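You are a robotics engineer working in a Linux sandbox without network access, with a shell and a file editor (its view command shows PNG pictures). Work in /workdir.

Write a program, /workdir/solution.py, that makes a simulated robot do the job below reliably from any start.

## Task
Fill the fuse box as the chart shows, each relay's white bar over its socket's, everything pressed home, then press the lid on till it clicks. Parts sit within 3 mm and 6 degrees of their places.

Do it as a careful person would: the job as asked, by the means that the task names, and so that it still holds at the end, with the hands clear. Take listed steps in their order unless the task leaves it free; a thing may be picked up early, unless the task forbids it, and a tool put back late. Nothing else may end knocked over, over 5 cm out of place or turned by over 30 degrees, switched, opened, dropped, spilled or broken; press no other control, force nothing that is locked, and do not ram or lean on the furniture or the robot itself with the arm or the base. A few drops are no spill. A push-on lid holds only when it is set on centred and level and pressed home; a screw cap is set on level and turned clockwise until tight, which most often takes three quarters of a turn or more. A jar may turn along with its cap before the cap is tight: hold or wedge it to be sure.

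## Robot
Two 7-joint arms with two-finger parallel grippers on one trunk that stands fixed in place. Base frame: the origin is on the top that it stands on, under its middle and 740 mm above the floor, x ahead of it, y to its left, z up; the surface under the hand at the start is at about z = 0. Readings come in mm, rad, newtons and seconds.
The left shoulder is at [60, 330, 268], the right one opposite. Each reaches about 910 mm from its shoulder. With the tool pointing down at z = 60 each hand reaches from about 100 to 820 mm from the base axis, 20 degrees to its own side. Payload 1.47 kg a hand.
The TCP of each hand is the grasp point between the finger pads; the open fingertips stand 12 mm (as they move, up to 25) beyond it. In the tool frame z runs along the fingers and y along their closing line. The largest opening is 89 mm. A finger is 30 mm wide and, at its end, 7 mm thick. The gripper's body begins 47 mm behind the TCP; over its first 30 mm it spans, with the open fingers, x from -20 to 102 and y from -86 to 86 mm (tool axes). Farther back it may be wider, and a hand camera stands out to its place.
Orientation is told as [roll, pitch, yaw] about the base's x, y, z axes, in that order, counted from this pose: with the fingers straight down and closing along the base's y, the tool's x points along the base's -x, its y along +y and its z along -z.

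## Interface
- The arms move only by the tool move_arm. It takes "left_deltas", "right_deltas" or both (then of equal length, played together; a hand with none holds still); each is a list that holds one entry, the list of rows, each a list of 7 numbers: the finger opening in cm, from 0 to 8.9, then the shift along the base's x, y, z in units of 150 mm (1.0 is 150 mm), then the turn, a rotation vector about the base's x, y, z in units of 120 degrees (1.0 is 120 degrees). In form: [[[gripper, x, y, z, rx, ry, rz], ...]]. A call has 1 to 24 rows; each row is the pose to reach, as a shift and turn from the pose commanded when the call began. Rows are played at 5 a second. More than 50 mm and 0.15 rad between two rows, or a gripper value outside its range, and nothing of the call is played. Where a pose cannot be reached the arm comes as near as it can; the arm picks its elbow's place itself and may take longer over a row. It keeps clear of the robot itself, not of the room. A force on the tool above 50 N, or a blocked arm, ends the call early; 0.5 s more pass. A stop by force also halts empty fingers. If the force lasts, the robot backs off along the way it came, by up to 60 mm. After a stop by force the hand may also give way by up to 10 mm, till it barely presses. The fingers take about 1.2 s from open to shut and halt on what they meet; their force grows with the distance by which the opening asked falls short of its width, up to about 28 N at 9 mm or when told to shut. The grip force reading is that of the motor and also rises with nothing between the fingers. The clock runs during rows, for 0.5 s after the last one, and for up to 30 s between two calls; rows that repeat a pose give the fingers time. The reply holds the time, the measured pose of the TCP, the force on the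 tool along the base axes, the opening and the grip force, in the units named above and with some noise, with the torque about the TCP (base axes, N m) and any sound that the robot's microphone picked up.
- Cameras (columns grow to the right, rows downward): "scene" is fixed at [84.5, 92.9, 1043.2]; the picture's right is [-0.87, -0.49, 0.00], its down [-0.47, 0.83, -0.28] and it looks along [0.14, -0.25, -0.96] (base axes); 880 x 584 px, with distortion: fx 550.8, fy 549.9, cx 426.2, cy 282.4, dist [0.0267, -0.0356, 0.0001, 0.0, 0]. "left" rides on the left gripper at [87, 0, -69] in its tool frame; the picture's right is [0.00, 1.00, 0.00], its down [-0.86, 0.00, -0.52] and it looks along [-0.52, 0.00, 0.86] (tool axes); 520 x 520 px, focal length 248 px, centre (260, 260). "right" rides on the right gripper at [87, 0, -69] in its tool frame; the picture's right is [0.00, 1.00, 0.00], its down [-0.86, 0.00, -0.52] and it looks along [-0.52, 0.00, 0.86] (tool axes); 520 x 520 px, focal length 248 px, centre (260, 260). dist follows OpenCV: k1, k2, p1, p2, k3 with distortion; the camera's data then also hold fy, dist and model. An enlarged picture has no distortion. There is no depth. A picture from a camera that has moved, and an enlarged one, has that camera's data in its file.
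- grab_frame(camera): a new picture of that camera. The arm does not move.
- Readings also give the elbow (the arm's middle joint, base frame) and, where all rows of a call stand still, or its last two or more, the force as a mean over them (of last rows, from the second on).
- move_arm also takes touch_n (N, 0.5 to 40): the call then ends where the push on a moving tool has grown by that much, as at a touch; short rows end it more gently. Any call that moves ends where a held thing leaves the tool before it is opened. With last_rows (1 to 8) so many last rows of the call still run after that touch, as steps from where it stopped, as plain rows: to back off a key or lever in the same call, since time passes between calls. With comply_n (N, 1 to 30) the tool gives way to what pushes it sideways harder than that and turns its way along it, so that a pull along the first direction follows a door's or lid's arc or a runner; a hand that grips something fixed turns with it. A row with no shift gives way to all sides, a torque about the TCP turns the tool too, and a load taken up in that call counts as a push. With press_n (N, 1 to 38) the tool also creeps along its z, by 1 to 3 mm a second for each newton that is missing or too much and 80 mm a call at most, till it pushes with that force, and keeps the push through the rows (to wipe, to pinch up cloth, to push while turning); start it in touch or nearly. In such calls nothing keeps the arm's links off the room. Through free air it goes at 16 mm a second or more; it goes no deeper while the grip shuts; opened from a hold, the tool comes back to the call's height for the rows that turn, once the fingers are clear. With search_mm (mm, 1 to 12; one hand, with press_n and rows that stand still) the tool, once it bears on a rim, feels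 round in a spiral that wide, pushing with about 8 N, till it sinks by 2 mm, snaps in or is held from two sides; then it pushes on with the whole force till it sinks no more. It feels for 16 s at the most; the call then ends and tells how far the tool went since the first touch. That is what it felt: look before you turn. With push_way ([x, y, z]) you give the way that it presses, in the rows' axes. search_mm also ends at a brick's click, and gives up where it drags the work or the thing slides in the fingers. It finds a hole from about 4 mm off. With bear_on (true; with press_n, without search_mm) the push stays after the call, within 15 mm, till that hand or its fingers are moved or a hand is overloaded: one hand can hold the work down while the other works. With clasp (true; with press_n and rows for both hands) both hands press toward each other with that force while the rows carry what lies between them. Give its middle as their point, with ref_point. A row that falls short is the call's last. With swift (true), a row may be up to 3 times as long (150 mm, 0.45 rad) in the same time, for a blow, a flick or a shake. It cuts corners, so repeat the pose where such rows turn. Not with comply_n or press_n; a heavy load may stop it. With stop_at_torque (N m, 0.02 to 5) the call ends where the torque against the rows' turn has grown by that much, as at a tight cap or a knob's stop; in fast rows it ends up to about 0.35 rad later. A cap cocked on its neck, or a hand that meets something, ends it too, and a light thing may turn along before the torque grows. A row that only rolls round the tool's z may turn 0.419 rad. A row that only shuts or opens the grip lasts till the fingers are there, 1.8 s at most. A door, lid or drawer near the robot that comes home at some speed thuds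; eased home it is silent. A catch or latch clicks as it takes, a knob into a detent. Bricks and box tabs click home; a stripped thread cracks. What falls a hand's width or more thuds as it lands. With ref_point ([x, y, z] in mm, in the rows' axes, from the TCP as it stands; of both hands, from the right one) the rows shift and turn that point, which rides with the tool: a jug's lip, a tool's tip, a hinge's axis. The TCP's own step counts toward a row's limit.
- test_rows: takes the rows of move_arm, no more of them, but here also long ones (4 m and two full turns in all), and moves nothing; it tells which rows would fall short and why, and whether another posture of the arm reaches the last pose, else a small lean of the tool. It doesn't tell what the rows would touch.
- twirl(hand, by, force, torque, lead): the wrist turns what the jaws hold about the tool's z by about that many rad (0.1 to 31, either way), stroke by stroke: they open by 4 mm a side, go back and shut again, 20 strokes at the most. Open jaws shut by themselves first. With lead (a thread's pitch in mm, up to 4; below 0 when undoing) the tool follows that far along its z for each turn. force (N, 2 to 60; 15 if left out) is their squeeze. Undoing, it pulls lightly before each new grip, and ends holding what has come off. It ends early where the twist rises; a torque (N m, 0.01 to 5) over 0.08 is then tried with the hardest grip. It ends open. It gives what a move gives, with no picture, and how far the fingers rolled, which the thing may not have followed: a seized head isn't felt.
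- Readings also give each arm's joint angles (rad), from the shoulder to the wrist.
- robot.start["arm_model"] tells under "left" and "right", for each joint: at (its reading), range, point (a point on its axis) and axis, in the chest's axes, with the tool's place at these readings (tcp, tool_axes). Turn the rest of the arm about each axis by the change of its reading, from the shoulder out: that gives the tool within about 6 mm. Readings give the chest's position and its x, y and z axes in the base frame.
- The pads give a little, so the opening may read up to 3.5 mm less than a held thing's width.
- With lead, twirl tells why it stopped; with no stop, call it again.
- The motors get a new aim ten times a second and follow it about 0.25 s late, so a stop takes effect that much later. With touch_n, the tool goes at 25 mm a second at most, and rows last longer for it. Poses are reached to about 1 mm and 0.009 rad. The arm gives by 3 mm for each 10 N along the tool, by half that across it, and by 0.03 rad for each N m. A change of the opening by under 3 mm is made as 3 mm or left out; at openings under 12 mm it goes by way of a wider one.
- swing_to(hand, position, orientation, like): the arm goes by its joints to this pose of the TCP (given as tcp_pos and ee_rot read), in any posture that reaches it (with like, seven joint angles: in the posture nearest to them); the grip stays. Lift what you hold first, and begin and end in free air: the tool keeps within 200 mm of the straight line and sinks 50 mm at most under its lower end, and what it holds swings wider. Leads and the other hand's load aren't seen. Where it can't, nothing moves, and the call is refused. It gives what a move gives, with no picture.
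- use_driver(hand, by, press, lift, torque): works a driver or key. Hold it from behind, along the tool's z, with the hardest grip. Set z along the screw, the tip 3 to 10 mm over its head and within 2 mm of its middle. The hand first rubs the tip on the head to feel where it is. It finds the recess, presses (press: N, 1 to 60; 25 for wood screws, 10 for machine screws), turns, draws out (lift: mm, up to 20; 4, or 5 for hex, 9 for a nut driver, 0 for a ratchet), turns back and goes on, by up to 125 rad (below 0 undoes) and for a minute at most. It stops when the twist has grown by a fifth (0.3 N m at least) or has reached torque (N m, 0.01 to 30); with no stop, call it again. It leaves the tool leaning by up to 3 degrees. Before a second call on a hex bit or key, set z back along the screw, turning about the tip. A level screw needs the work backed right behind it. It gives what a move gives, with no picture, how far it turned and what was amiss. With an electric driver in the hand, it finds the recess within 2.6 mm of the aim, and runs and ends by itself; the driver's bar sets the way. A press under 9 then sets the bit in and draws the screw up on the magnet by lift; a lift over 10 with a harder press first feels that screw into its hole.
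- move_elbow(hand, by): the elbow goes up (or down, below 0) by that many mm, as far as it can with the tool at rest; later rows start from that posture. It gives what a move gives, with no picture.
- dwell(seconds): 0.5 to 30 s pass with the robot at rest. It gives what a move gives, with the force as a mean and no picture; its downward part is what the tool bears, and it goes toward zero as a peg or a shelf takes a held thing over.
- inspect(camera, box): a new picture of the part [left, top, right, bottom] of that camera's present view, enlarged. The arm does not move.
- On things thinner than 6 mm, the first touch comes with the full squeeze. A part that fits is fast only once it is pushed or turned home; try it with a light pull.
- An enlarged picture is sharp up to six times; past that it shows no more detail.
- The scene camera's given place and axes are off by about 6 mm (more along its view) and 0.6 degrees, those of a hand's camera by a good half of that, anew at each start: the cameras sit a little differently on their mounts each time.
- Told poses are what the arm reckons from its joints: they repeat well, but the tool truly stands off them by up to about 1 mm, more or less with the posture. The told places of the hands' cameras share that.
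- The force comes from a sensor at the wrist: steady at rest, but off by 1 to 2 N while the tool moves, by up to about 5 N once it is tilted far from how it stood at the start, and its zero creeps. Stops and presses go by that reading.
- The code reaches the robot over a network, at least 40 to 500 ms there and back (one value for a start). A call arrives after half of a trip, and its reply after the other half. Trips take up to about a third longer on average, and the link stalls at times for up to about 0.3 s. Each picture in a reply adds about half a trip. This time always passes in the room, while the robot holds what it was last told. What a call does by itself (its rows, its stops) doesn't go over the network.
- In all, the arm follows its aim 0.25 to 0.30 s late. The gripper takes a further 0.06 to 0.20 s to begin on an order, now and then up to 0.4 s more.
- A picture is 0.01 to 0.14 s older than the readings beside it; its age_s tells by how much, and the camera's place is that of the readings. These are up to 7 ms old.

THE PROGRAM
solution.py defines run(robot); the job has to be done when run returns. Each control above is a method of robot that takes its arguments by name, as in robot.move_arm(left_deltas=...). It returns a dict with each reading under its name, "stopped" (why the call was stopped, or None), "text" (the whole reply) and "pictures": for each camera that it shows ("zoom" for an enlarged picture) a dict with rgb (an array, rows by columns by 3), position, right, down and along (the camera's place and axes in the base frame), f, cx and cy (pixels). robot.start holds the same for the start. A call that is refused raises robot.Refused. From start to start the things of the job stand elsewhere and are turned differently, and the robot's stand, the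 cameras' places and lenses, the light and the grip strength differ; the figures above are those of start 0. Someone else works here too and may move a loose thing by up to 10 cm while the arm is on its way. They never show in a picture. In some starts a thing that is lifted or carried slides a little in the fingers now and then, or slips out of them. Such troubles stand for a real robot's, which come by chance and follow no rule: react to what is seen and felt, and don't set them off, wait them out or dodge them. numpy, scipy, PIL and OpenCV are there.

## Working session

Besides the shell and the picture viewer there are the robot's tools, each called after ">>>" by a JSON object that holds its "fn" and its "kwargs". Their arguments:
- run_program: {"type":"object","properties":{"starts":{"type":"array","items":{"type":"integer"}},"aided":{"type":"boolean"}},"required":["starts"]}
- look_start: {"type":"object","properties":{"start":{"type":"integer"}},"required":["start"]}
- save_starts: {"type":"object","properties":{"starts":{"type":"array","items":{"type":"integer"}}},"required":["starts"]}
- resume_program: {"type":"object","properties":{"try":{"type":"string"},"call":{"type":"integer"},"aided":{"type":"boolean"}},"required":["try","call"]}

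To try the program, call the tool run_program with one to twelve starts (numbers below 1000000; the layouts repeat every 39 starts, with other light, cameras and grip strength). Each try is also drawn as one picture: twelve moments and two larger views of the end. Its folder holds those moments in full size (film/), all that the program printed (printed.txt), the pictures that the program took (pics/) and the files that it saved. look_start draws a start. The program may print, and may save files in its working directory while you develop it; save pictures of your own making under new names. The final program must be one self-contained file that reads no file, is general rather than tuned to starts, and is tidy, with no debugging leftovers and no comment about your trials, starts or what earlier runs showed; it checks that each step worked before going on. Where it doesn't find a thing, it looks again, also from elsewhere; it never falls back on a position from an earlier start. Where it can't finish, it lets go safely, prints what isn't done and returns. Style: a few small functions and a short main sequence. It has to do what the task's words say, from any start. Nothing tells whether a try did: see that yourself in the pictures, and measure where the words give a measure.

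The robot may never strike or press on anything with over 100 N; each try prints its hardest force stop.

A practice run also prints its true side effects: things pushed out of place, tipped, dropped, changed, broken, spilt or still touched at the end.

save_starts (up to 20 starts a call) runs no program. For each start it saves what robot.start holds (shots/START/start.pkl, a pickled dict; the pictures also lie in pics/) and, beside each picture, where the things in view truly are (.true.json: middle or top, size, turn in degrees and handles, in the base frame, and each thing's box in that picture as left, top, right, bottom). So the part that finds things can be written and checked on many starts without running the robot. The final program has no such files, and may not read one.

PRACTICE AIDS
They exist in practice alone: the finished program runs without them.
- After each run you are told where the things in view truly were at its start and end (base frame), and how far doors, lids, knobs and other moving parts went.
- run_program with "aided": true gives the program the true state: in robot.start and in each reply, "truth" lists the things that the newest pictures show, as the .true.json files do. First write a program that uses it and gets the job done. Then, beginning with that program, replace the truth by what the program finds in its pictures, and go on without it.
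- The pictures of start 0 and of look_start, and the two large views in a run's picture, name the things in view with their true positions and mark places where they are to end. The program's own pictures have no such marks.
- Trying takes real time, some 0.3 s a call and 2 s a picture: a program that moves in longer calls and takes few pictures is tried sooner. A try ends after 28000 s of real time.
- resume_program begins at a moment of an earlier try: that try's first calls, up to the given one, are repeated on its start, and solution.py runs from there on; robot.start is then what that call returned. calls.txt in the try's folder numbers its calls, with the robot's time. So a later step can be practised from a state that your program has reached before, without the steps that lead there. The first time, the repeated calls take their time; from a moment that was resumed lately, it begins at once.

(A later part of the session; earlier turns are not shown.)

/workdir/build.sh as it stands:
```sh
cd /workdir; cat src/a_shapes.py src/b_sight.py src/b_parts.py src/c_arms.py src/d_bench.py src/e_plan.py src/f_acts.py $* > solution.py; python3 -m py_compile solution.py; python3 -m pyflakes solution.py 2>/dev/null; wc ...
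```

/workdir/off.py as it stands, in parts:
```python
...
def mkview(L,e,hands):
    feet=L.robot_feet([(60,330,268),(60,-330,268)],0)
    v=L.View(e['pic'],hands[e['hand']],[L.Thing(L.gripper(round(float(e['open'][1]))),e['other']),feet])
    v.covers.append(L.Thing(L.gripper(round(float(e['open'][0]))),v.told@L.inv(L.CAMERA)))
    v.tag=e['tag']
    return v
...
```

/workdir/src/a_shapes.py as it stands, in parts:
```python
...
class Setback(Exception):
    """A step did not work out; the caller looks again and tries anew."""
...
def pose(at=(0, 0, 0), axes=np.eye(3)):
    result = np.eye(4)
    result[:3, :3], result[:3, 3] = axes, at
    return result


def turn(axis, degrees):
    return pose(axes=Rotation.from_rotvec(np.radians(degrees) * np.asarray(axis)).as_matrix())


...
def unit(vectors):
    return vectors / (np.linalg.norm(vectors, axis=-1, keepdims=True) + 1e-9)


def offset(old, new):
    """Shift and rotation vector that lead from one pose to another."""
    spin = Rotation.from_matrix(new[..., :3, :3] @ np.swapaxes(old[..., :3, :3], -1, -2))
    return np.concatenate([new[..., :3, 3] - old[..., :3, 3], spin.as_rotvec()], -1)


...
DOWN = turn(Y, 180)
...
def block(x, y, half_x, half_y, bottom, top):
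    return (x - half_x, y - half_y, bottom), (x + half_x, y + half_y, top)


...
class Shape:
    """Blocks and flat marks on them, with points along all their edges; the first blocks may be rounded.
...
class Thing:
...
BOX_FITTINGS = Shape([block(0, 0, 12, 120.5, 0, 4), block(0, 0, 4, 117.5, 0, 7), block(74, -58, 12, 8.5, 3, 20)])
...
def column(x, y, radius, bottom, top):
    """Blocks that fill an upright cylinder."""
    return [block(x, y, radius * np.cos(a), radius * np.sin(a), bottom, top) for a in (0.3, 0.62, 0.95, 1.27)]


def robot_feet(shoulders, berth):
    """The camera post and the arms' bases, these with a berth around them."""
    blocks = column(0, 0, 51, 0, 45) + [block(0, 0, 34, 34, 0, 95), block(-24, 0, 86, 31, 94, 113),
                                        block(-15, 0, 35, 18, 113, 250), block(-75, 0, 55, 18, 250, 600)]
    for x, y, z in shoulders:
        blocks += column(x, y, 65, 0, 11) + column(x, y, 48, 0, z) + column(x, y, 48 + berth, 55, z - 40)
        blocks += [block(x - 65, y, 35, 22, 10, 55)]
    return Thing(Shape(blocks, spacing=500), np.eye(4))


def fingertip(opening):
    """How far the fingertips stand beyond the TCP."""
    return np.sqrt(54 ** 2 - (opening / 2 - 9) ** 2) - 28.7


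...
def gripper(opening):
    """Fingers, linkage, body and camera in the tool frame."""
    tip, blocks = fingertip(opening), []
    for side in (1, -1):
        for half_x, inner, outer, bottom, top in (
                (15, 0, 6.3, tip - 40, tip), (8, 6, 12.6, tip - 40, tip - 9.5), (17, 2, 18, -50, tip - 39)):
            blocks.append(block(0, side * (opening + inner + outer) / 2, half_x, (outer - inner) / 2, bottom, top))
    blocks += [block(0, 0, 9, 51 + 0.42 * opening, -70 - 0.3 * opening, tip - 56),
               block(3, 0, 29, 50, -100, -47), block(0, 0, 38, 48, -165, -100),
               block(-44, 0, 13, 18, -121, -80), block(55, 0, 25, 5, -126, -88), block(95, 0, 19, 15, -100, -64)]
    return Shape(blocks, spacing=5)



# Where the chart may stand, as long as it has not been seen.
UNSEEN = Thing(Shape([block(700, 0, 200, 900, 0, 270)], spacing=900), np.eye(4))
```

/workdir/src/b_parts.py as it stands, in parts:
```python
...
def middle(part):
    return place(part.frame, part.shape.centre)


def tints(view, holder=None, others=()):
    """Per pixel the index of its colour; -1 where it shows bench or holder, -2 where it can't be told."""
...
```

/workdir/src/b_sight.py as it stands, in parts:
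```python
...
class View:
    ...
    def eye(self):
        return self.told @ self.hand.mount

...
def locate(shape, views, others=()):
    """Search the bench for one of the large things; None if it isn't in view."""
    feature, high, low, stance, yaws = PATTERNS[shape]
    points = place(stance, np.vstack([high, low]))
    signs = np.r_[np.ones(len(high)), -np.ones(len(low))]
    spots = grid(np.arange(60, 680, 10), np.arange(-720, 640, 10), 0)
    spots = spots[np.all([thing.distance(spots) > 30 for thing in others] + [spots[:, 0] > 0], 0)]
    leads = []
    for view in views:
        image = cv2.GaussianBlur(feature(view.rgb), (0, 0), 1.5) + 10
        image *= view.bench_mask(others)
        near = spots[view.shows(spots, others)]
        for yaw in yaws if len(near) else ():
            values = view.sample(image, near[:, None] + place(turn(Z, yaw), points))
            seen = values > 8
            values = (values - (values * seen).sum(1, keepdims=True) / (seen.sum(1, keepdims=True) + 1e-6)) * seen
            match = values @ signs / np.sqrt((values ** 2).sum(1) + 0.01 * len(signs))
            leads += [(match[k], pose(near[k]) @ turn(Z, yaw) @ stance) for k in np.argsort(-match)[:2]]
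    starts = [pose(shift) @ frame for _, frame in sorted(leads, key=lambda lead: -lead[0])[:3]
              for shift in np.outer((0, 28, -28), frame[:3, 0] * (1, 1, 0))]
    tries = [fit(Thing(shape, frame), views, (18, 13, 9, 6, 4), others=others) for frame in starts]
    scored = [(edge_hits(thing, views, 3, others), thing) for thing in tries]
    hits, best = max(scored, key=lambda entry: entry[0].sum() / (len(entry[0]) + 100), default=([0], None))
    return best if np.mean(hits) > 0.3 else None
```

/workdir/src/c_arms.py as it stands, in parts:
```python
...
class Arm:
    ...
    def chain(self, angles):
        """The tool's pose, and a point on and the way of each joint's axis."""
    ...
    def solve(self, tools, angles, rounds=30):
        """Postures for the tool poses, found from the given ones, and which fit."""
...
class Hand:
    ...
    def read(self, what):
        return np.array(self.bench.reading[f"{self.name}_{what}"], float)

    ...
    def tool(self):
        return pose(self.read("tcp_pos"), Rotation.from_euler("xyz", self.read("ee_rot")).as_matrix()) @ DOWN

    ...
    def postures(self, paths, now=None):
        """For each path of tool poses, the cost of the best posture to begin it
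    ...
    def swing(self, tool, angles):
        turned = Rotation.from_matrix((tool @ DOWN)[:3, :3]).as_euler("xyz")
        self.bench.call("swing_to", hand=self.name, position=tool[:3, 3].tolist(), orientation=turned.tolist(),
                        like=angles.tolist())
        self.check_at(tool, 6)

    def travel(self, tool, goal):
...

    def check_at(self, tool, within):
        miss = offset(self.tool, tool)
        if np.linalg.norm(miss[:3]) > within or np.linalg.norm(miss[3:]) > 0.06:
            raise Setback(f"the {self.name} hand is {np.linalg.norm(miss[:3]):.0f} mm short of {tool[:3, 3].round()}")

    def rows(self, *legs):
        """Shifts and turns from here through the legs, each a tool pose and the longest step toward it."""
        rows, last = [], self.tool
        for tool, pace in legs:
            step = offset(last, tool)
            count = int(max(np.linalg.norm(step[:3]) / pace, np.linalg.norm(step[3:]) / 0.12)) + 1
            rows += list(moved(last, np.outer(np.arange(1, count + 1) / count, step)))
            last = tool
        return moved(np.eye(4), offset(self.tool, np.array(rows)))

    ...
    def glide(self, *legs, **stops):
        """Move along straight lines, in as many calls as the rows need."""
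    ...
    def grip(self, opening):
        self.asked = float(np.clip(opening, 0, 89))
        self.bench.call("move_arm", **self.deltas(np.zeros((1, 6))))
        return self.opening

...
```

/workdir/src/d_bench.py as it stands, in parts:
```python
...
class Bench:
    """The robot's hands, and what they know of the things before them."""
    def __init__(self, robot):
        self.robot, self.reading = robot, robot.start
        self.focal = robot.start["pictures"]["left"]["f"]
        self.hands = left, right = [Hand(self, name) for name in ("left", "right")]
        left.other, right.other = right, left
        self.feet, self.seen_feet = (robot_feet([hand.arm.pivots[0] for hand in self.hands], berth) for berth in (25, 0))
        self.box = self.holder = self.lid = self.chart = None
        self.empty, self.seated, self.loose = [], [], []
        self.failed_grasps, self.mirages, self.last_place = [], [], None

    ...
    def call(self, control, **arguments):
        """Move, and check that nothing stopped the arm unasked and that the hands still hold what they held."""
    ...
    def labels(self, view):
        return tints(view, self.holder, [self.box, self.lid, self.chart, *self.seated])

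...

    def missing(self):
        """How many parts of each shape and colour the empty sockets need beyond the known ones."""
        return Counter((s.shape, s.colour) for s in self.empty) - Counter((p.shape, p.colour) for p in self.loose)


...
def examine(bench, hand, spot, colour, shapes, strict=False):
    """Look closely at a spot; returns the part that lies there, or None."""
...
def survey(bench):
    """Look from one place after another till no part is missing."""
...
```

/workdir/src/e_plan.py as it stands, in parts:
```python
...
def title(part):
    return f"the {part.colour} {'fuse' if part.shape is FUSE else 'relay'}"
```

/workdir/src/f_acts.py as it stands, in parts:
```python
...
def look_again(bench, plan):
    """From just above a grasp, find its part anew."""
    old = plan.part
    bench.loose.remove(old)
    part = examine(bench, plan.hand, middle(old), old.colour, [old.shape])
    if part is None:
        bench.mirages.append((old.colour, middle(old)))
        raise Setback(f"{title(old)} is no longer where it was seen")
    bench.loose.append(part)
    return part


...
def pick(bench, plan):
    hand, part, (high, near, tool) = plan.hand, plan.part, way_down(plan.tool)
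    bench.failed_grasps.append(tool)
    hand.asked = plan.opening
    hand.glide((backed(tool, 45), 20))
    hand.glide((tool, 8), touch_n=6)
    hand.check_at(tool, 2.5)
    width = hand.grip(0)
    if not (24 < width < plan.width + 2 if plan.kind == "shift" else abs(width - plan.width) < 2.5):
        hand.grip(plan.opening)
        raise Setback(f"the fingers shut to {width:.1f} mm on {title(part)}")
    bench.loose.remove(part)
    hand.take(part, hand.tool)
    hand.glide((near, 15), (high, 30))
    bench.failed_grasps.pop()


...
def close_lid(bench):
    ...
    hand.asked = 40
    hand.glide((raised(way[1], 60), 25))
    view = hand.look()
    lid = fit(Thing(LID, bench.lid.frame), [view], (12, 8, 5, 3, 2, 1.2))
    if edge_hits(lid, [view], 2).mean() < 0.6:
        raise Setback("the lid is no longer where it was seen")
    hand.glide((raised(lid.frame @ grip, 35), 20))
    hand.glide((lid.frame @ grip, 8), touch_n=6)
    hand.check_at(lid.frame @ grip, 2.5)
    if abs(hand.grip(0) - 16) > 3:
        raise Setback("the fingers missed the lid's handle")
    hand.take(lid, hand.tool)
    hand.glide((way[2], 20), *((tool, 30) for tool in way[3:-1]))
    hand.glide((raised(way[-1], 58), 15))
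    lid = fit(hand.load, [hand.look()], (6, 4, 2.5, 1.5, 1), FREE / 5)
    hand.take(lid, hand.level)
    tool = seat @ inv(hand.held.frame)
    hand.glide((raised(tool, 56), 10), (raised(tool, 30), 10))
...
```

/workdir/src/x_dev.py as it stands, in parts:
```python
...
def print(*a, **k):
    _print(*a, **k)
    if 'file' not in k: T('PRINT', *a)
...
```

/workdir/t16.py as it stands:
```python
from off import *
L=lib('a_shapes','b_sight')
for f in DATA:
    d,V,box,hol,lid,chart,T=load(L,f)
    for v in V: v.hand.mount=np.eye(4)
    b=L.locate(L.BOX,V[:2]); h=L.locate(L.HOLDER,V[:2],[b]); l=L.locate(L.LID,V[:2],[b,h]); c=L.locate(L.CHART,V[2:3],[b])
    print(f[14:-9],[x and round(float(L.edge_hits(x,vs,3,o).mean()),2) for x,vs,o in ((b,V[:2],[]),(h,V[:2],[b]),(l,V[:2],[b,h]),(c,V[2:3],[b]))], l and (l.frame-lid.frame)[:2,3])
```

View /workdir/v/a.jpg

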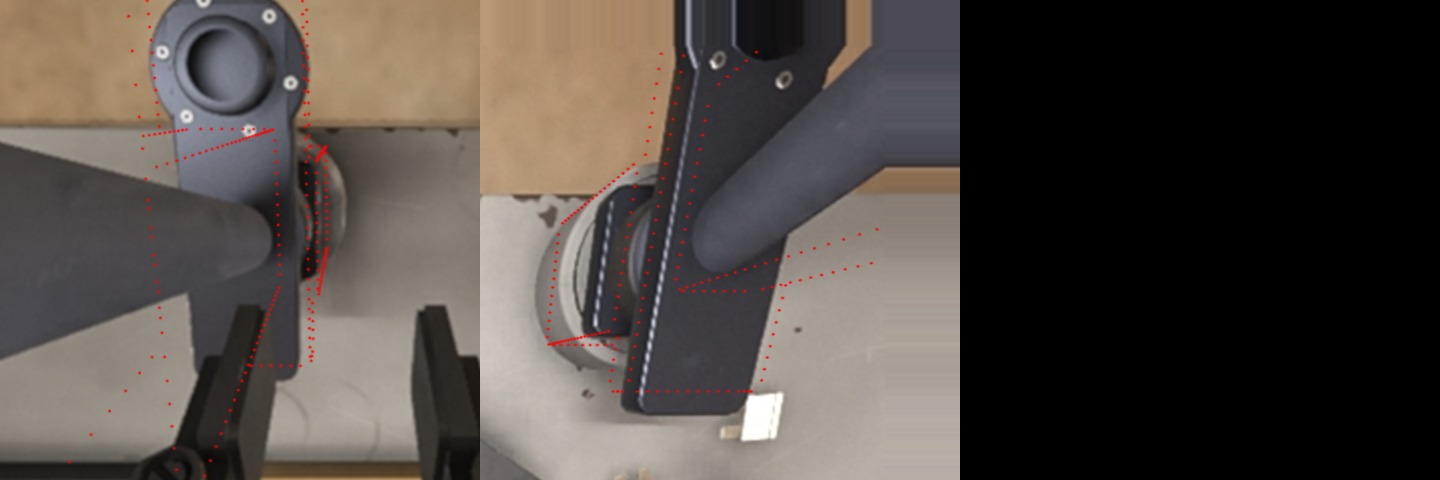

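```bash
cd /workdir && python3 - <<'E'
s=open('src/a_shapes.py').read()
old=s[s.index("def robot_feet"):s.index("def fingertip")]
new='''def robot_feet(shoulders, berth, margin):
    """The camera post and the arms' bases, these with a berth around them and all with a margin."""
    blocks = column(0, 0, 51, 0, 45) + [block(0, 0, 34, 34, 0, 95), block(-19, 0, 90, 27, 94, 113),
                                        block(-15, 0, 35, 18, 113, 250), block(-75, 0, 55, 18, 250, 600)]
    for x, y, z in shoulders:
        blocks += column(x, y, 65, 0, 11) + column(x, y, 48, 0, z) + column(x, y, 48 + berth, 55, z - 40)
        blocks += [block(x - 65, y, 35, 22, 10, 55)]
    return Thing(Shape(np.array(blocks) + [[-margin], [margin]], spacing=500), np.eye(4))


'''
s=s.replace(old,new).replace("    return Shape(blocks, spacing=5)\n\n\n\n","    return Shape(blocks, spacing=5)\n\n\n")
open('src/a_shapes.py','w').write(s)
s=open('src/d_bench.py').read()
s=s.replace('''        self.feet, self.seen_feet = (robot_feet([hand.arm.pivots[0] for hand in self.hands], berth) for berth in (25, 0))
''','''        shoulders = [hand.arm.pivots[0] for hand in self.hands]
        self.feet, self.seen_feet = robot_feet(shoulders, 25, 0), robot_feet(shoulders, 0, 3)
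''')
s=s.replace("return tints(view, self.holder, [self.box, self.lid, self.chart, *self.seated])","return tints(view, self.holder, [self.box, Thing(BOX_FITTINGS, self.box.frame), self.lid, self.chart, *self.seated])")
s=s.replace('''    def missing(self):''','''    def distrust(self, part):
        """Forget a part, and pass over its place in the next survey."""
        self.loose = [other for other in self.loose if other is not part]
        self.mirages.append((part.colour, middle(part)))

    def missing(self):''')
open('src/d_bench.py','w').write(s)
s=open('src/f_acts.py').read()
s=s.replace('''    bench.loose.remove(old)
    part = examine(bench, plan.hand, middle(old), old.colour, [old.shape])
    if part is None:
        bench.mirages.append((old.colour, middle(old)))
        raise Setback(f"{title(old)} is no longer where it was seen")
    bench.loose.append(part)
''','''    part = examine(bench, plan.hand, middle(old), old.colour, [old.shape])
    if part is None:
        bench.distrust(old)
        raise Setback(f"{title(old)} is no longer where it was seen")
    bench.loose[bench.loose.index(old)] = part
''')
s=s.replace('''    hand.glide((tool, 8), touch_n=6)
    hand.check_at(tool, 2.5)
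    width = hand.grip(0)
    if not (24 < width < plan.width + 2 if plan.kind == "shift" else abs(width - plan.width) < 2.5):
        hand.grip(plan.opening)
        raise Setback(f"the fingers shut to {width:.1f} mm on {title(part)}")
    bench.loose.remove(part)
''','''    hand.glide((tool, 8), touch_n=6)
    width = hand.grip(0) if hand.is_at(tool, 2.5) else 0
    bench.loose.remove(part)
    if not (24 < width < plan.width + 2 if plan.kind == "shift" else abs(width - plan.width) < 2.5):
        hand.grip(plan.opening)
        if part.merit < 100:
            bench.distrust(part)
        raise Setback(f"the fingers got no proper hold of {title(part)}")
''')
s=s.replace('''    hand.check_at(lid.frame @ grip, 2.5)
    if abs(hand.grip(0) - 16) > 3:''','''    if not hand.is_at(lid.frame @ grip, 2.5) or abs(hand.grip(0) - 16) > 3:''')
open('src/f_acts.py','w').write(s)
s=open('src/c_arms.py').read()
s=s.replace('''        self.check_at(tool, 6)
''','''        if not self.is_at(tool, 6):
            raise Setback(f"the {self.name} hand did not get to {tool[:3, 3].round()}")
''')
old=s[s.index("    def check_at"):s.index("    def rows")]
s=s.replace(old,'''    def is_at(self, tool, within):
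        miss = offset(self.tool, tool)
        return np.linalg.norm(miss[:3]) < within and np.linalg.norm(miss[3:]) < 0.06

''')
open('src/c_arms.py','w').write(s)
E
sed -i 's/(60,-330,268)\],0)/(60,-330,268)],0,3)/' off.py t15.py; sed -i "s/lib('a_shapes','b_sight')/lib('a_shapes','b_sight','b_parts','c_arms')/" t16.py; python3 t16.py; sh build.sh src/x_dev.py
```

```text
008_start1 [0.82, 0.9, 0.73, 0.73] [-0.45 -0.33]
008_start2 [0.83, 0.85, 0.88, 0.82] [ 0.17 -0.11]
008_start4 [0.77, 0.75, 0.87, 0.64] [ -7.16 -27.14]
008_start5 [0.77, 0.8, 0.79, 0.82] [ 0.11 -0.06]
008_start7 [0.78, 0.76, 0.9, 0.74] [ 0.04 -0.01]
011_start11 [0.76, 0.67, 0.95, 0.76] [-0.01 -0.03]
011_start19 [0.78, 0.83, 0.81, 0.8] [-0.07 -0.08]
011_start25 [0.85, 0.9, 0.81, 0.81] [-0.11 -0.2 ]
011_start29 [0.78, 0.83, 0.89, 0.82] [-0.24 -0.1 ]
011_start30 [0.72, 0.77, 0.83, 0.8] [ 0.06 -0.12]
011_start33 [0.73, 0.93, 0.65, 0.85] [-0.   -0.04]
011_start37 [0.72, 0.84, 0.85, 0.8] [ 1.02 -1.16]
011_start6 [0.76, 0.72, 0.84, 0.72] [-0.3  -0.07]
1584 solution.py
```

```bash
cd /workdir && sed -i 's/return best if np.mean(hits) > 0.3 else None/return best if np.mean(hits) > 0.5 else None/' src/b_sight.py && sh build.sh src/x_dev.py
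```

```text
1584 solution.py
```

>>> {"fn": "run_program", "kwargs": {"starts": [2,3,4,9], "aided": true}}

```text
start 2: the program ran to its end; ended at 656 s after 383 calls; force stops 0; side effects: fb fuse4 is still touched; picture: runs/015_start2/film.png
truly, at the start (base frame, mm): yellow blade fuse middle [377.0, 73.0, 4.0], turned -173.0 degrees; red blade fuse middle [90.0, 151.0, 4.0], turned 47.0 degrees; green blade fuse middle [148.0, 51.0, 4.0], turned 126.0 degrees; blue blade fuse middle [385.0, -93.0, 4.0], turned 133.0 degrees; orange blade fuse middle [159.0, -216.0, 4.0], turned 37.0 degrees; green blade fuse middle [186.0, 33.0, 4.0], turned 108.0 degrees; white blade fuse middle [113.0, 213.0, 4.0], turned -16.0 degrees; lamp relay middle [339.0, 264.0, 19.0], turned -179.0 degrees; flasher relay middle [330.0, 2.0, 14.0], turned 72.0 degrees; lamp relay middle [381.0, -212.0, 14.0], turned 27.0 degrees; horn relay middle [414.0, 225.0, 19.0], turned 44.0 degrees; fuse box lid middle [272.0, -497.0, 39.0], turned -144.0 degrees; black wire spool middle [715.0, 190.0, 35.0], turned 90.0 degrees; fuse chart middle [571.0, -175.0, 133.0], turned -100.0 degrees; yellow wire spool middle [735.0, 300.0, 35.0], turned 90.0 degrees; red wire spool middle [720.0, 410.0, 35.0], turned 90.0 degrees
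truly, at the end (base frame, mm): yellow blade fuse middle [245.0, -59.0, 50.0], turned -90.0 degrees; red blade fuse middle [245.0, -86.0, 50.0], turned 90.0 degrees; green blade fuse middle [148.0, 51.0, 4.0], turned 126.0 degrees; blue blade fuse middle [245.0, -140.0, 50.0], turned 90.0 degrees; orange blade fuse middle [389.0, -210.0, 430.0], turned 28.0 degrees; green blade fuse middle [186.0, 33.0, 4.0], turned 108.0 degrees; white blade fuse middle [113.0, 213.0, 4.0], turned -16.0 degrees; lamp relay middle [306.0, -65.0, 54.0], turned -90.0 degrees; flasher relay middle [307.0, -115.0, 53.0], turned -90.0 degrees; lamp relay middle [307.0, -165.0, 53.0], turned -90.0 degrees; horn relay middle [306.0, -215.0, 54.0], turned -90.0 degrees; fuse box lid middle [272.0, -497.0, 39.0], turned -144.0 degrees; notebook middle [660.0, 780.0, 7.0], turned -102.0 degrees; fuse chart middle [571.0, -175.0, 133.0], turned -100.0 degrees
Setback: the right arm finds no way to [380. -22. 191.]
Setback: the right arm finds no way to [411.  26.  27.]
Setback: the right arm finds no way to [411.  26.  27.]
Setback: the right arm finds no way to [411.  26.  27.]
Setback: the right arm finds no way to [411.  26.  27.]
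Setback: the right arm finds no way to [411.  26.  27.]
Setback: the right arm finds no way to [411.  26.  27.]
Setback: the right arm finds no way to [411.  26.  27.]
Setback: the right arm finds no way to [411.  26.  27.]
Setback: the right arm finds no way to [411.  26.  27.]
Setback: the right arm finds no way to [411.  26.  27.]
Setback: the right arm finds no way to [411.  26.  27.]
Not done: the green fuse, the orange fuse, the green fuse, the white fuse, the lid
real 798 cpu 101

start 3: the program ran to its end; ended at 307 s after 250 calls; force stops 0; side effects: fb relay0 is still touched; picture: runs/015_start3/film.png
truly, at the start (base frame, mm): yellow blade fuse middle [464.0, -154.0, 4.0], turned 139.0 degrees; red blade fuse middle [371.0, 10.0, 4.0], turned -149.0 degrees; green blade fuse middle [36.0, 102.0, 4.0], turned -22.0 degrees; blue blade fuse middle [168.0, 196.0, 4.0], turned -155.0 degrees; orange blade fuse middle [353.0, -84.0, 4.0], turned -77.0 degrees; green blade fuse middle [464.0, 151.0, 4.0], turned -3.0 degrees; white blade fuse middle [122.0, -58.0, 4.0], turned -179.0 degrees; lamp relay middle [176.0, 257.0, 19.0], turned -25.0 degrees; flasher relay middle [352.0, 70.0, 19.0], turned 134.0 degrees; lamp relay middle [355.0, 255.0, 19.0], turned 176.0 degrees; horn relay middle [393.0, -90.0, 14.0], turned -72.0 degrees; fuse box lid middle [248.0, -385.0, 39.0], turned -9.0 degrees; fuse chart middle [623.0, -180.0, 133.0], turned -91.0 degrees; insulating tape middle [710.0, -500.0, 10.0], turned -90.0 degrees; black wire spool middle [715.0, 190.0, 35.0], turned 90.0 degrees; yellow wire spool middle [735.0, 300.0, 35.0], turned 90.0 degrees
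truly, at the end (base frame, mm): yellow blade fuse middle [464.0, -154.0, 4.0], turned 139.0 degrees; red blade fuse middle [371.0, 10.0, 4.0], turned -149.0 degrees; green blade fuse middle [36.0, 102.0, 4.0], turned -22.0 degrees; blue blade fuse middle [168.0, 196.0, 4.0], turned -155.0 degrees; orange blade fuse middle [353.0, -84.0, 4.0], turned -77.0 degrees; green blade fuse middle [464.0, 151.0, 4.0], turned -3.0 degrees; white blade fuse middle [122.0, -58.0, 4.0], turned -179.0 degrees; lamp relay middle [383.0, 248.0, 463.0], turned -23.0 degrees; flasher relay middle [307.0, -115.0, 53.0], turned -89.0 degrees; lamp relay middle [307.0, -65.0, 53.0], turned -90.0 degrees; horn relay middle [393.0, -90.0, 14.0], turned -72.0 degrees; fuse box lid middle [248.0, -385.0, 39.0], turned -9.0 degrees; torch middle [700.0, -660.0, 22.0], turned -40.0 degrees
Setback: the left arm finds no way to [ 307. -164.   79.]
Setback: the left arm finds no way to [440.  61.  45.]
Setback: the left arm finds no way to [440.  61.  45.]
Setback: the left arm finds no way to [440.  61.  45.]
Setback: the left arm finds no way to [440.  61.  45.]
Setback: the left arm finds no way to [440.  61.  45.]
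Setback: the left arm finds no way to [440.  61.  45.]
Setback: the left arm finds no way to [440.  61.  45.]
Setback: the left arm finds no way to [440.  61.  45.]
Setback: the left arm finds no way to [440.  61.  45.]
Setback: the left arm finds no way to [440.  61.  45.]
Setback: the left arm finds no way to [440.  61.  45.]
Setback: the left arm finds no way to [440.  61.  45.]
Setback: the left arm finds no way to [440.  61.  45.]
Setback: the left arm finds no way to [440.  61.  45.]
Setback: the left arm finds no way to [440.  61.  45.]
Setback: the left arm finds no way to [440.  61.  45.]
Setback: the left arm finds no way to [440.  61.  45.]
Not done: the black relay, the blue relay, the yellow fuse, the red fuse, the green fuse, the blue fuse, the orange fuse, the green fuse, the white fuse, the lid
real 374 cpu 60

start 4: the program ran to its end; ended at 1299 s after 558 calls; force stops 1, the hardest at 61 N; side effects: none; picture: runs/015_start4/film.png
truly, at the start (base frame, mm): yellow blade fuse middle [34.0, 218.0, 4.0], turned -22.0 degrees; red blade fuse middle [97.0, 144.0, 4.0], turned -134.0 degrees; green blade fuse middle [206.0, -55.0, 5.0], turned 161.0 degrees; blue blade fuse middle [364.0, -305.0, 4.0], turned 77.0 degrees; orange blade fuse middle [113.0, -230.0, 4.0], turned -118.0 degrees; green blade fuse middle [318.0, 111.0, 4.0], turned -176.0 degrees; white blade fuse middle [116.0, -88.0, 4.0], turned 118.0 degrees; lamp relay middle [51.0, -80.0, 19.0], turned -122.0 degrees; flasher relay middle [374.0, 74.0, 19.0], turned -76.0 degrees; lamp relay middle [54.0, -178.0, 19.0], turned 128.0 degrees; horn relay middle [132.0, -21.0, 19.0], turned 168.0 degrees; fuse box lid middle [192.0, -536.0, 39.0], turned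 -12.0 degrees; fuse chart middle [590.0, -255.0, 133.0], turned -83.0 degrees; insulating tape middle [660.0, -550.0, 10.0], turned -90.0 degrees; torch middle [650.0, -710.0, 22.0], turned -40.0 degrees; black wire spool middle [665.0, 140.0, 35.0], turned 90.0 degrees
truly, at the end (base frame, mm): yellow blade fuse middle [195.0, -109.0, 50.0], turned 90.0 degrees; red blade fuse middle [195.0, -136.0, 50.0], turned 90.0 degrees; green blade fuse middle [195.0, -244.0, 50.0], turned -90.0 degrees; blue blade fuse middle [195.0, -190.0, 50.0], turned 90.0 degrees; orange blade fuse middle [195.0, -217.0, 50.0], turned 90.0 degrees; green blade fuse middle [195.0, -163.0, 50.0], turned 90.0 degrees; white blade fuse middle [195.0, -271.0, 50.0], turned 90.0 degrees; lamp relay middle [257.0, -215.0, 53.0], turned -91.0 degrees; flasher relay middle [257.0, -165.0, 53.0], turned -90.0 degrees; lamp relay middle [257.0, -115.0, 53.0], turned -91.0 degrees; horn relay middle [257.0, -265.0, 53.0], turned -90.0 degrees; fuse box lid middle [222.0, -190.0, 61.0], turned -90.0 degrees; notebook middle [610.0, 730.0, 7.0], turned -102.0 degrees; torch middle [650.0, -710.0, 22.0], turned -40.0 degrees; insulating tape middle [660.0, -550.0, 10.0], turned -90.0 degrees
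Setback: the red fuse is not home in its socket
Setback: stopped in row 2 (left hand): the force on the tool passed its limit at 61 N (the readings are from after the stop) (hand on the other arm); the commanded pose is now the measured one
Setback: the right arm finds no way to [ 196. -271.   80.]
Setback: the right arm finds no way to [ 196. -244.   81.]
The box is filled and closed.
real 1626 cpu 327

start 9: the program ran to its end; ended at 1295 s after 630 calls; force stops 0; side effects: none; picture: runs/015_start9/film.png
truly, at the start (base frame, mm): yellow blade fuse middle [168.0, -43.0, 4.0], turned 86.0 degrees; red blade fuse middle [309.0, -105.0, 4.0], turned 71.0 degrees; green blade fuse middle [426.0, 114.0, 4.0], turned -65.0 degrees; blue blade fuse middle [190.0, 47.0, 4.0], turned -94.0 degrees; orange blade fuse middle [154.0, -256.0, 4.0], turned 158.0 degrees; green blade fuse middle [55.0, 67.0, 4.0], turned 14.0 degrees; white blade fuse middle [360.0, -143.0, 4.0], turned 132.0 degrees; lamp relay middle [92.0, -168.0, 19.0], turned -154.0 degrees; flasher relay middle [221.0, 218.0, 19.0], turned -150.0 degrees; lamp relay middle [97.0, 144.0, 19.0], turned 20.0 degrees; horn relay middle [386.0, -21.0, 19.0], turned 52.0 degrees; fuse box lid middle [256.0, -520.0, 39.0], turned -119.0 degrees; fuse chart middle [563.0, -197.0, 133.0], turned -100.0 degrees; black wire spool middle [715.0, 90.0, 35.0], turned 90.0 degrees; yellow wire spool middle [735.0, 200.0, 35.0], turned 90.0 degrees; red wire spool middle [720.0, 310.0, 35.0], turned 90.0 degrees
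truly, at the end (base frame, mm): yellow blade fuse middle [245.0, -159.0, 50.0], turned -90.0 degrees; red blade fuse middle [245.0, -186.0, 50.0], turned -90.0 degrees; green blade fuse middle [245.0, -213.0, 50.0], turned 90.0 degrees; blue blade fuse middle [245.0, -240.0, 50.0], turned -90.0 degrees; orange blade fuse middle [245.0, -267.0, 50.0], turned 90.0 degrees; green blade fuse middle [245.0, -294.0, 50.0], turned 90.0 degrees; white blade fuse middle [245.0, -321.0, 50.0], turned -90.0 degrees; lamp relay middle [307.0, -165.0, 54.0], turned -90.0 degrees; flasher relay middle [307.0, -215.0, 53.0], turned -90.0 degrees; lamp relay middle [307.0, -265.0, 53.0], turned -90.0 degrees; horn relay middle [307.0, -315.0, 53.0], turned -90.0 degrees; fuse box lid middle [272.0, -240.0, 61.0], turned -90.0 degrees; notebook middle [660.0, 680.0, 7.0], turned -102.0 degrees; torch middle [700.0, -760.0, 22.0], turned -40.0 degrees; insulating tape middle [710.0, -600.0, 10.0], turned -90.0 degrees; brush set carton middle [140.0, 770.0, 10.0], turned 7.0 degrees
Setback: the left camera does not show the box clearly
Setback: the left camera does not show the box clearly
Setback: the fingers got no proper hold of the orange fuse
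Setback: stopped in row 5 (left hand): the held thing left the tool; the commanded pose is now the measured one
Setback: the left hand lost what it held
Setback: the right arm finds no way to [ 246. -240.   80.]
Setback: the left arm can't get down to the orange fuse
Setback: stopped in row 1 (left hand): the held thing left the tool; the commanded pose is now the measured one
Setback: the fingers got no proper hold of the orange fuse
Setback: the right arm finds no way to [ 246. -267.   80.]
The box is filled and closed.
real 1564 cpu 214
```

```bash
cd /workdir; grep -E "refused|PRINT" runs/015_start2/trace.txt | cut -c1-230 | head -8; echo; grep -E "refused|PRINT" runs/015_start3/trace.txt | cut -c1-230 | head -6; echo; grep -E "refused|PRINT" runs/015_start4/trace.txt | cut -c1-230 | head -30; echo; grep -E "refused|PRINT" runs/015_start9/trace.txt | cut -c1-230 | head -30
```

```text
[267 536s]   refused swing_to right [ 147.2 -227.5  160. ] from [array([436.6, 714.6, 331.1]), array([ 437.8, -712.7,  331.4])] swing_to was refused: it found no way there; nothing moved
[277 555s]   refused swing_to right [379.9 -22.4 191.3] from [array([437.9, 713.6, 332.1]), array([ 146.5, -225.3,  134.3])] swing_to was refused: it found no way there; nothing moved
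[278 556s]   refused swing_to right [379.9 -22.4 261.3] from [array([437.9, 713.6, 332.1]), array([ 191.5, -225.7,  174. ])] swing_to was refused: it found no way there; nothing moved
[279 558s]   refused swing_to right [380.  -22.4 331.3] from [array([437.9, 713.6, 332.1]), array([ 236.4, -225.3,  213.4])] swing_to was refused: it found no way there; nothing moved
[280 559s] PRINT Setback: the right arm finds no way to [380. -22. 191.]
[282 562s]   refused swing_to right [412.8  23.  160. ] from [array([437.3, 712.4, 396.6]), array([ 281.4, -225.7,  253.4])] swing_to was refused: it found no way there; nothing moved
[284 566s]   refused swing_to right [400.3  23.  228.9] from [array([437.6, 713. , 331.9]), array([ 326. , -225.4,  292.7])] swing_to was refused: it found no way there; nothing moved
[285 567s]   refused swing_to right [387.7  23.  297.7] from [array([437.6, 713.4, 332.1]), array([ 371.2, -225.4,  332. ])] swing_to was refused: it found no way there; nothing moved

[91 177s]   refused swing_to left [ 307.4 -164.3  160. ] from [array([175.6, 257.4, 159.9]), array([ 437.7, -714.4,  331.8])] swing_to was refused: it found no way there; nothing moved
[92 178s]   refused swing_to left [ 333.6 -164.3  224.9] from [array([220.5, 257.1, 199.6]), array([ 438.1, -713.9,  331.4])] swing_to was refused: it found no way there; nothing moved
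[93 180s]   refused swing_to left [ 359.8 -164.3  289.8] from [array([265.2, 257.6, 239.2]), array([ 438.1, -713.9,  331.4])] swing_to was refused: it found no way there; nothing moved
[94 181s] PRINT Setback: the left arm finds no way to [ 307. -164.   79.]
[96 184s]   refused swing_to left [439.8  60.6 160. ] from [array([310.9, 257.4, 278.4]), array([ 436.4, -712.1,  396.7])] swing_to was refused: it found no way there; nothing moved
[98 186s]   refused swing_to left [417.8  60.6 226.4] from [array([355.5, 257.3, 318.4]), array([ 437.7, -713.6,  331.7])] swing_to was refused: it found no way there; nothing moved

[161 358s]   refused swing_to right [ 195.4 -163.9  160. ] from [array([379.7, 105.8, 276.6]), array([378.5, -23.8, 206.8])] swing_to was refused: it found no way there; nothing moved
[163 365s]   refused swing_to right [ 245.5 -163.9  208.9] from [array([437.6, 713.3, 332.2]), array([379.4, -24.4, 266.4])] swing_to was refused: it found no way there; nothing moved
[214 462s] PRINT Setback: the red fuse is not home in its socket
[242 534s] PRINT Setback: stopped in row 2 (left hand): the force on the tool passed its limit at 61 N (the readings are from after the stop) (hand on the other arm); the commanded pose is now the measured one
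[293 635s]   refused swing_to right [ 195.8 -270.7  160. ] from [array([380.4, 106.1, 276.5]), array([379.7, -24.1, 206.8])] swing_to was refused: it found no way there; nothing moved
[295 642s]   refused swing_to right [ 245.8 -270.7  208.9] from [array([436.9, 713.6, 332. ]), array([379.8, -23.7, 266.8])] swing_to was refused: it found no way there; nothing moved
[296 644s]   refused swing_to right [ 295.9 -270.7  257.8] from [array([437. , 713.5, 331.8]), array([379.8, -23.6, 326.8])] swing_to was refused: it found no way there; nothing moved
[297 646s] PRINT Setback: the right arm finds no way to [ 196. -271.   80.]
[346 767s]   refused swing_to right [380.3 -22.4 191.1] from [array([437.3, 713.8, 331.6]), array([ 120.8, -216.6,  160.1])] swing_to was refused: it found no way there; nothing moved
[347 769s]   refused swing_to right [380.1 -22.4 261.1] from [array([437.3, 713.7, 331.7]), array([ 169.7, -217. ,  193.8])] swing_to was refused: it found no way there; nothing moved
[409 923s]   refused swing_to right [ 195.9 -244.4  160. ] from [array([379.1, 106.8, 276.6]), array([378.9, -24.6, 207.8])] swing_to was refused: it found no way there; nothing moved
[411 930s]   refused swing_to right [ 246.  -244.4  208.9] from [array([437. , 713.4, 332.3]), array([379.2, -24.5, 267.9])] swing_to was refused: it found no way there; nothing moved
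[412 932s]   refused swing_to right [ 296.  -244.4  257.9] from [array([437.2, 713.1, 332.1]), array([379.8, -24.9, 328.4])] swing_to was refused: it found no way there; nothing moved
[413 934s] PRINT Setback: the right arm finds no way to [ 196. -244.   81.]
[548 1299s] PRINT The box is filled and closed.
[548 1299s] PRINT real 1626 cpu 327

[18 40s] PRINT Setback: the left camera does not show the box clearly
[36 76s] PRINT Setback: the left camera does not show the box clearly
[309 630s] PRINT Setback: the fingers got no proper hold of the orange fuse
[322 656s] PRINT Setback: stopped in row 5 (left hand): the held thing left the tool; the commanded pose is now the measured one
[323 658s] PRINT Setback: the left hand lost what it held
[359 724s]   refused swing_to right [ 246.4 -240.4  160. ] from [array([379.8, 105.9, 276.1]), array([380.1, -24.6, 206.4])] swing_to was refused: it found no way there; nothing moved
[361 732s]   refused swing_to right [ 288.2 -240.4  216.2] from [array([437. , 713.3, 331.3]), array([380.1, -23.9, 266.6])] swing_to was refused: it found no way there; nothing moved
[362 733s]   refused swing_to right [ 329.9 -240.4  272.4] from [array([437.2, 713. , 331.3]), array([379.4, -24.1, 326.6])] swing_to was refused: it found no way there; nothing moved
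[363 735s] PRINT Setback: the right arm finds no way to [ 246. -240.   80.]
[456 933s] PRINT Setback: the left arm can't get down to the orange fuse
[463 955s] PRINT Setback: stopped in row 1 (left hand): the held thing left the tool; the commanded pose is now the measured one
[472 986s] PRINT Setback: the fingers got no proper hold of the orange fuse
[497 1032s]   refused swing_to right [ 246.5 -267.3  160. ] from [array([379.8, 106.4, 276.5]), array([380.9, -24.4, 205.9])] swing_to was refused: it found no way there; nothing moved
[499 1039s]   refused swing_to right [ 288.2 -267.3  216.2] from [array([437.1, 713.1, 332. ]), array([380. , -24.5, 266.2])] swing_to was refused: it found no way there; nothing moved
[500 1042s]   refused swing_to right [ 329.9 -267.3  272.4] from [array([437.2, 713.1, 332.1]), array([380. , -24.8, 325.8])] swing_to was refused: it found no way there; nothing moved
[501 1043s] PRINT Setback: the right arm finds no way to [ 246. -267.   80.]
[624 1294s] PRINT The box is filled and closed.
[624 1294s] PRINT real 1564 cpu 214
```

```bash
cd /workdir && sed -n 86,94p runs/015_start3/calls.txt | cut -c1-260; grep -n "^\[8[0-9] \|^\[9[01] " runs/015_start3/trace.txt | cut -c1-200; cat src/x_probe.py | head -30
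```

```text
86 164.2 s inspect
87 167.9 s move_arm
88 170.4 s move_arm
89 171.8 s move_arm
90 173.9 s move_arm
91 177.2 s swing_to
92 178.4 s move_arm
93 179.7 s move_arm
94 180.9 s move_arm
36:[82 156s] plan the black relay plug left [175.1 256.9  44.9] [155.7  -0.   -0. ] open 41 w 28.0 cost 9.5 0.5s
37:[86 164s]   recognise the black relay [175.7 257.1  24.4] [64.7  0.   0. ] merit 133 0.80 2.0s vs lamp relay [-0.3  0.1 -0.5] tilt 0
38:[86 164s] plan the black relay plug left [175.7 257.1  44.9] [154.7  -0.    0. ] open 41 w 28.0 cost 7.0 0.4s
39:[88 168s]  move left {'touch_n': 6} [175.6 256.9  44.9] F [-0.1 -0.3  0. ] open 40.9  []
40:[89 172s]  grip left 27.9 27.8 [-0.2  0.   0.2]
41:[91 177s]   refused swing_to left [ 307.4 -164.3  160. ] from [array([175.6, 257.4, 159.9]), array([ 437.7, -714.4,  331.8])] swing_to was refused: it found no way there; nothing moved
def run(robot):
    np.set_printoptions(precision=1,suppress=True,linewidth=170)
    b=Bench(robot); left,right=b.hands; out=[]
    print(right.rest_tool[:3,3], right.rest_tool[:3,2])
    right.retire()
    def test(h,tools,tag):
        rows=[]
        for t in tools:
            st=offset(h.tool,t); rows.append([h.asked/10,*(st[:3]/150),*np.degrees(st[3:]/120)])
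        try: txt=robot.test_rows(**{h.name+'_deltas':[[list(map(float,r)) for r in rows]]})['text']
        except robot.Refused as e: txt='REF '+str(e)
        out.append(dict(tag=tag,hand=h.name,tools=tools,q=(left.angles,right.angles),text=txt,op=h.asked))
    for op in (89,42):
      left.grip(op)
      for name,c,angs,r0,r1 in (('other',(60,-330),(0,45,100),230,70),('own',(60,330),(45,0,-45,-100),260,70),('post',(0,0),(-60,0,60),200,55)):
        for ang in angs:
            u=turn(Z,ang)[:3,0]
            for yaw in (0,90,180) if op==42 else (90,):
                for lean in ((0,15,30) if op==42 and yaw!=90 else (0,)):
                    R=turn(np.cross(Z,u),lean)@turn(Z,ang+yaw)@DOWN
                    T=[backed(pose(np.r_[c,5]+r*u)@R,24) for r in (r0,r1)]
                    try: left.go(raised(T[0],110),alone=True)
                    except Setback as e: print(name,ang,yaw,lean,str(e)[:28]); continue
                    test(left,T,(name,op,ang,yaw,lean,r1))
    pickle.dump(out,open('probe.pkl','wb'))
```

```bash
cd /workdir && cat > src/x_probe2.py <<'E'
def run(robot):
    np.set_printoptions(precision=2,suppress=True,linewidth=170)
    import sys; sys.path.insert(0,'/workdir'); import tools
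    st=dict(tools.start(3)); st.update({k:v for k,v in robot.start.items() if k!='pictures'})
    class R:
        start=st; Refused=robot.Refused
        def __getattr__(s,n): return getattr(robot,n)
    b=Bench(R()); left,right=b.hands; h=left; h.asked=0
    b.large_things=lambda:[b.feet]
    print('now',h.angles, np.degrees(h.read('ee_rot')), h.arm.limits)
    for yaw in (0,90,180,270):
        tool=pose((307,-164,160))@turn(Z,yaw)@DOWN
        c,g=h.postures([[tool]]); print(yaw,c,g)
    q0=h.angles
    def sw(q,tag,like=True):
        tool=h.arm.chain(q[None])[0][0]; way=h.arm.chain(np.linspace(h.angles,q,20))[0]; p=way[:,:3,3]
        d=unit(p[-1]-p[0]); dev=np.linalg.norm(np.cross(p-p[0],d),axis=1).max()
        try:
            b.call('swing_to',hand=h.name,position=tool[:3,3].tolist(),orientation=Rotation.from_matrix((tool@DOWN)[:3,:3]).as_euler('xyz').tolist(),**({'like':q.tolist()} if like else {})); r='ok'
        except Setback as e: r='REF'
        print(tag,r,'dev',round(dev),'sink',round(min(p[0,2],p[-1,2])-p[:,2].min()),'tilt',round(np.degrees(np.arccos(-way[:,2,2].max()))),q, h.angles-q if r=='ok' else '')
        return r=='ok'
    for yaw in (0,90,180,270):
        tool=pose((307,-164,160))@turn(Z,yaw)@DOWN
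        g=h.postures([[tool]])[1][0]
        if sw(g,f'yaw{yaw}'): sw(q0,'back')
        else:
            for f in (0.75,0.5,0.25):
                if sw(q0+f*(g-q0),f' frac{f}'): sw(g,' rest'); sw(q0,' back'); break
E
sh build.sh src/x_probe2.py
```

```text
1524 solution.py
```

>>> {"fn": "resume_program", "kwargs": {"try": "015_start3", "call": 91, "aided": true}}

```text
start 3: the program ran to its end; ended at 193 s after 24 calls; force stops 0; side effects: fb relay0 is still touched; picture: runs/016_start3/film.png
truly, at the start (base frame, mm): yellow blade fuse middle [464.0, -154.0, 4.0], turned 139.0 degrees; red blade fuse middle [371.0, 10.0, 4.0], turned -149.0 degrees; green blade fuse middle [36.0, 102.0, 4.0], turned -22.0 degrees; blue blade fuse middle [168.0, 196.0, 4.0], turned -155.0 degrees; orange blade fuse middle [353.0, -84.0, 4.0], turned -77.0 degrees; green blade fuse middle [464.0, 151.0, 4.0], turned -3.0 degrees; white blade fuse middle [122.0, -58.0, 4.0], turned -179.0 degrees; lamp relay middle [176.0, 257.0, 19.0], turned -25.0 degrees; flasher relay middle [352.0, 70.0, 19.0], turned 134.0 degrees; lamp relay middle [355.0, 255.0, 19.0], turned 176.0 degrees; horn relay middle [393.0, -90.0, 14.0], turned -72.0 degrees; fuse box lid middle [248.0, -385.0, 39.0], turned -9.0 degrees; fuse chart middle [623.0, -180.0, 133.0], turned -91.0 degrees; insulating tape middle [710.0, -500.0, 10.0], turned -90.0 degrees; black wire spool middle [715.0, 190.0, 35.0], turned 90.0 degrees; yellow wire spool middle [735.0, 300.0, 35.0], turned 90.0 degrees
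truly, at the end (base frame, mm): yellow blade fuse middle [464.0, -154.0, 4.0], turned 139.0 degrees; red blade fuse middle [371.0, 10.0, 4.0], turned -149.0 degrees; green blade fuse middle [36.0, 102.0, 4.0], turned -22.0 degrees; blue blade fuse middle [168.0, 196.0, 4.0], turned -155.0 degrees; orange blade fuse middle [353.0, -84.0, 4.0], turned -77.0 degrees; green blade fuse middle [464.0, 151.0, 4.0], turned -3.0 degrees; white blade fuse middle [122.0, -58.0, 4.0], turned -179.0 degrees; lamp relay middle [175.0, 258.0, 133.0], turned -25.0 degrees; flasher relay middle [307.0, -115.0, 53.0], turned -89.0 degrees; lamp relay middle [307.0, -65.0, 53.0], turned -90.0 degrees; horn relay middle [393.0, -90.0, 14.0], turned -72.0 degrees; fuse box lid middle [248.0, -385.0, 39.0], turned -9.0 degrees; torch middle [700.0, -660.0, 22.0], turned -40.0 degrees
]
 [ 3.05  2.06  3.05  3.16  3.05  3.11  3.05]]
0 [2.67] [[ 1.98  0.59 -1.06  1.78  0.57  1.12 -2.41]]
90 [2.74] [[ 1.88  0.51 -0.91  1.79  0.45  1.07 -0.76]]
180 [2.93] [[ 1.81  0.46 -0.82  1.79  0.39  1.05  0.85]]
270 [3.25] [[ 1.94  0.55 -0.99  1.78  0.51  1.1   2.34]]
yaw0 REF dev 171 sink 0 tilt 54 [ 1.98  0.59 -1.06  1.78  0.57  1.12 -2.41] 
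 frac0.75 REF dev 125 sink 1 tilt 54 [ 1.91  0.23 -0.95  2.04  1.09  0.56 -2.34] 
 frac0.5 REF dev 57 sink 1 tilt 53 [ 1.83 -0.12 -0.84  2.29  1.6   0.   -2.26] 
 frac0.25 ok dev 14 sink 1 tilt 35 [ 1.76 -0.47 -0.74  2.55  2.12 -0.56 -2.19] [ 0.03 -0.01 -0.03 -0.   -0.01 -0.02  0.  ]
 rest REF dev 144 sink 0 tilt 54 [ 1.98  0.59 -1.06  1.78  0.57  1.12 -2.41] 
 back ok dev 14 sink 1 tilt 35 [ 1.68 -0.83 -0.63  2.81  2.64 -1.11 -2.12] [ 0.   -0.01 -0.    0.    0.   -0.   -0.  ]
yaw90 REF dev 180 sink 0 tilt 55 [ 1.88  0.51 -0.91  1.79  0.45  1.07 -0.76] 
 frac0.75 REF dev 133 sink 0 tilt 55 [ 1.83  0.17 -0.84  2.04  1.    0.53 -1.1 ] 
 frac0.5 REF dev 63 sink 0 tilt 55 [ 1.78 -0.16 -0.77  2.3   1.55 -0.02 -1.44] 
 frac0.25 ok dev 16 sink 0 tilt 37 [ 1.73 -0.5  -0.7   2.55  2.09 -0.57 -1.78] [-0.01  0.01  0.01  0.    0.    0.01  0.01]
 rest REF dev 148 sink 0 tilt 55 [ 1.88  0.51 -0.91  1.79  0.45  1.07 -0.76] 
 back ok dev 16 sink 0 tilt 37 [ 1.68 -0.83 -0.63  2.81  2.64 -1.11 -2.12] [-0.01  0.    0.    0.    0.    0.   -0.  ]
yaw180 REF dev 186 sink 0 tilt 56 [ 1.81  0.46 -0.82  1.79  0.39  1.05  0.85] 
 frac0.75 REF dev 138 sink 0 tilt 56 [ 1.78  0.14 -0.77  2.05  0.95  0.51  0.11] 
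 frac0.5 REF dev 67 sink 0 tilt 56 [ 1.75 -0.18 -0.72  2.3   1.51 -0.03 -0.63] 
 frac0.25 ok dev 17 sink 0 tilt 38 [ 1.71 -0.51 -0.68  2.55  2.08 -0.57 -1.37] [-0.    0.    0.   -0.01  0.02  0.   -0.02]
 rest REF dev 157 sink 0 tilt 56 [ 1.81  0.46 -0.82  1.79  0.39  1.05  0.85] 
 back ok dev 16 sink 0 tilt 38 [ 1.68 -0.83 -0.63  2.81  2.64 -1.11 -2.12] [-0. -0. -0.  0.  0. -0. -0.]
yaw270 REF dev 176 sink 0 tilt 54 [ 1.94  0.55 -0.99  1.78  0.51  1.1   2.34] 
 frac0.75 REF dev 129 sink 0 tilt 54 [ 1.87  0.2  -0.9   2.04  1.04  0.54  1.23] 
 frac0.5 REF dev 60 sink 0 tilt 54 [ 1.81 -0.14 -0.81  2.3   1.58 -0.01  0.11] 
 frac0.25 ok dev 15 sink 1 tilt 36 [ 1.75 -0.49 -0.72  2.55  2.11 -0.56 -1.  ] [-0.01  0.   -0.   -0.01  0.02  0.   -0.02]
 rest REF dev 147 sink 0 tilt 55 [ 1.94  0.55 -0.99  1.78  0.51  1.1   2.34] 
 back ok dev 14 sink 0 tilt 36 [ 1.68 -0.83 -0.63  2.81  2.64 -1.11 -2.12] [-0.    0.   -0.    0.    0.    0.   -0.01]
```

```bash
cd /workdir && python3 - <<'E'
s=open('src/x_probe2.py').read()
i=s.index("    for yaw in (0,90,180,270):\n        tool=pose((307,-164,160))@turn(Z,yaw)@DOWN\n        g=")
s=s[:i].replace("    for yaw in (0,90,180,270):\n        tool=pose((307,-164,160))@turn(Z,yaw)@DOWN\n        c,g=h.postures([[tool]]); print(yaw,c,g)\n","").replace(",q, h.angles-q if r=='ok' else '')",",'end',round(np.degrees(np.arccos(-way[-1,2,2]))),q)")
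s+='''    print(h.arm.limits[0])
    g=h.postures([[pose((307,-164,160))@DOWN]])[1][0]
    for f in (0.25,0.3,0.35,0.4,0.45,0.55,0.6,0.7,1): sw(q0+f*(g-q0),f'step{f}')
    print('tilts')
    h.glide((pose((400,150,300))@turn(Z,150)@DOWN,30)); q1=h.angles; print(q1); t1=h.tool
    for ax in (X,Y):
      for a in (30,44,50,60,85):
        q=h.arm.solve((t1@turn(ax,a))[None],q1[None])[0][0]
        if sw(q,f'tilt{a}'): sw(q1,'back')
'''
open('src/x_probe2.py','w').write(s)
E
sh build.sh src/x_probe2.py
```

```text
1523 solution.py
```

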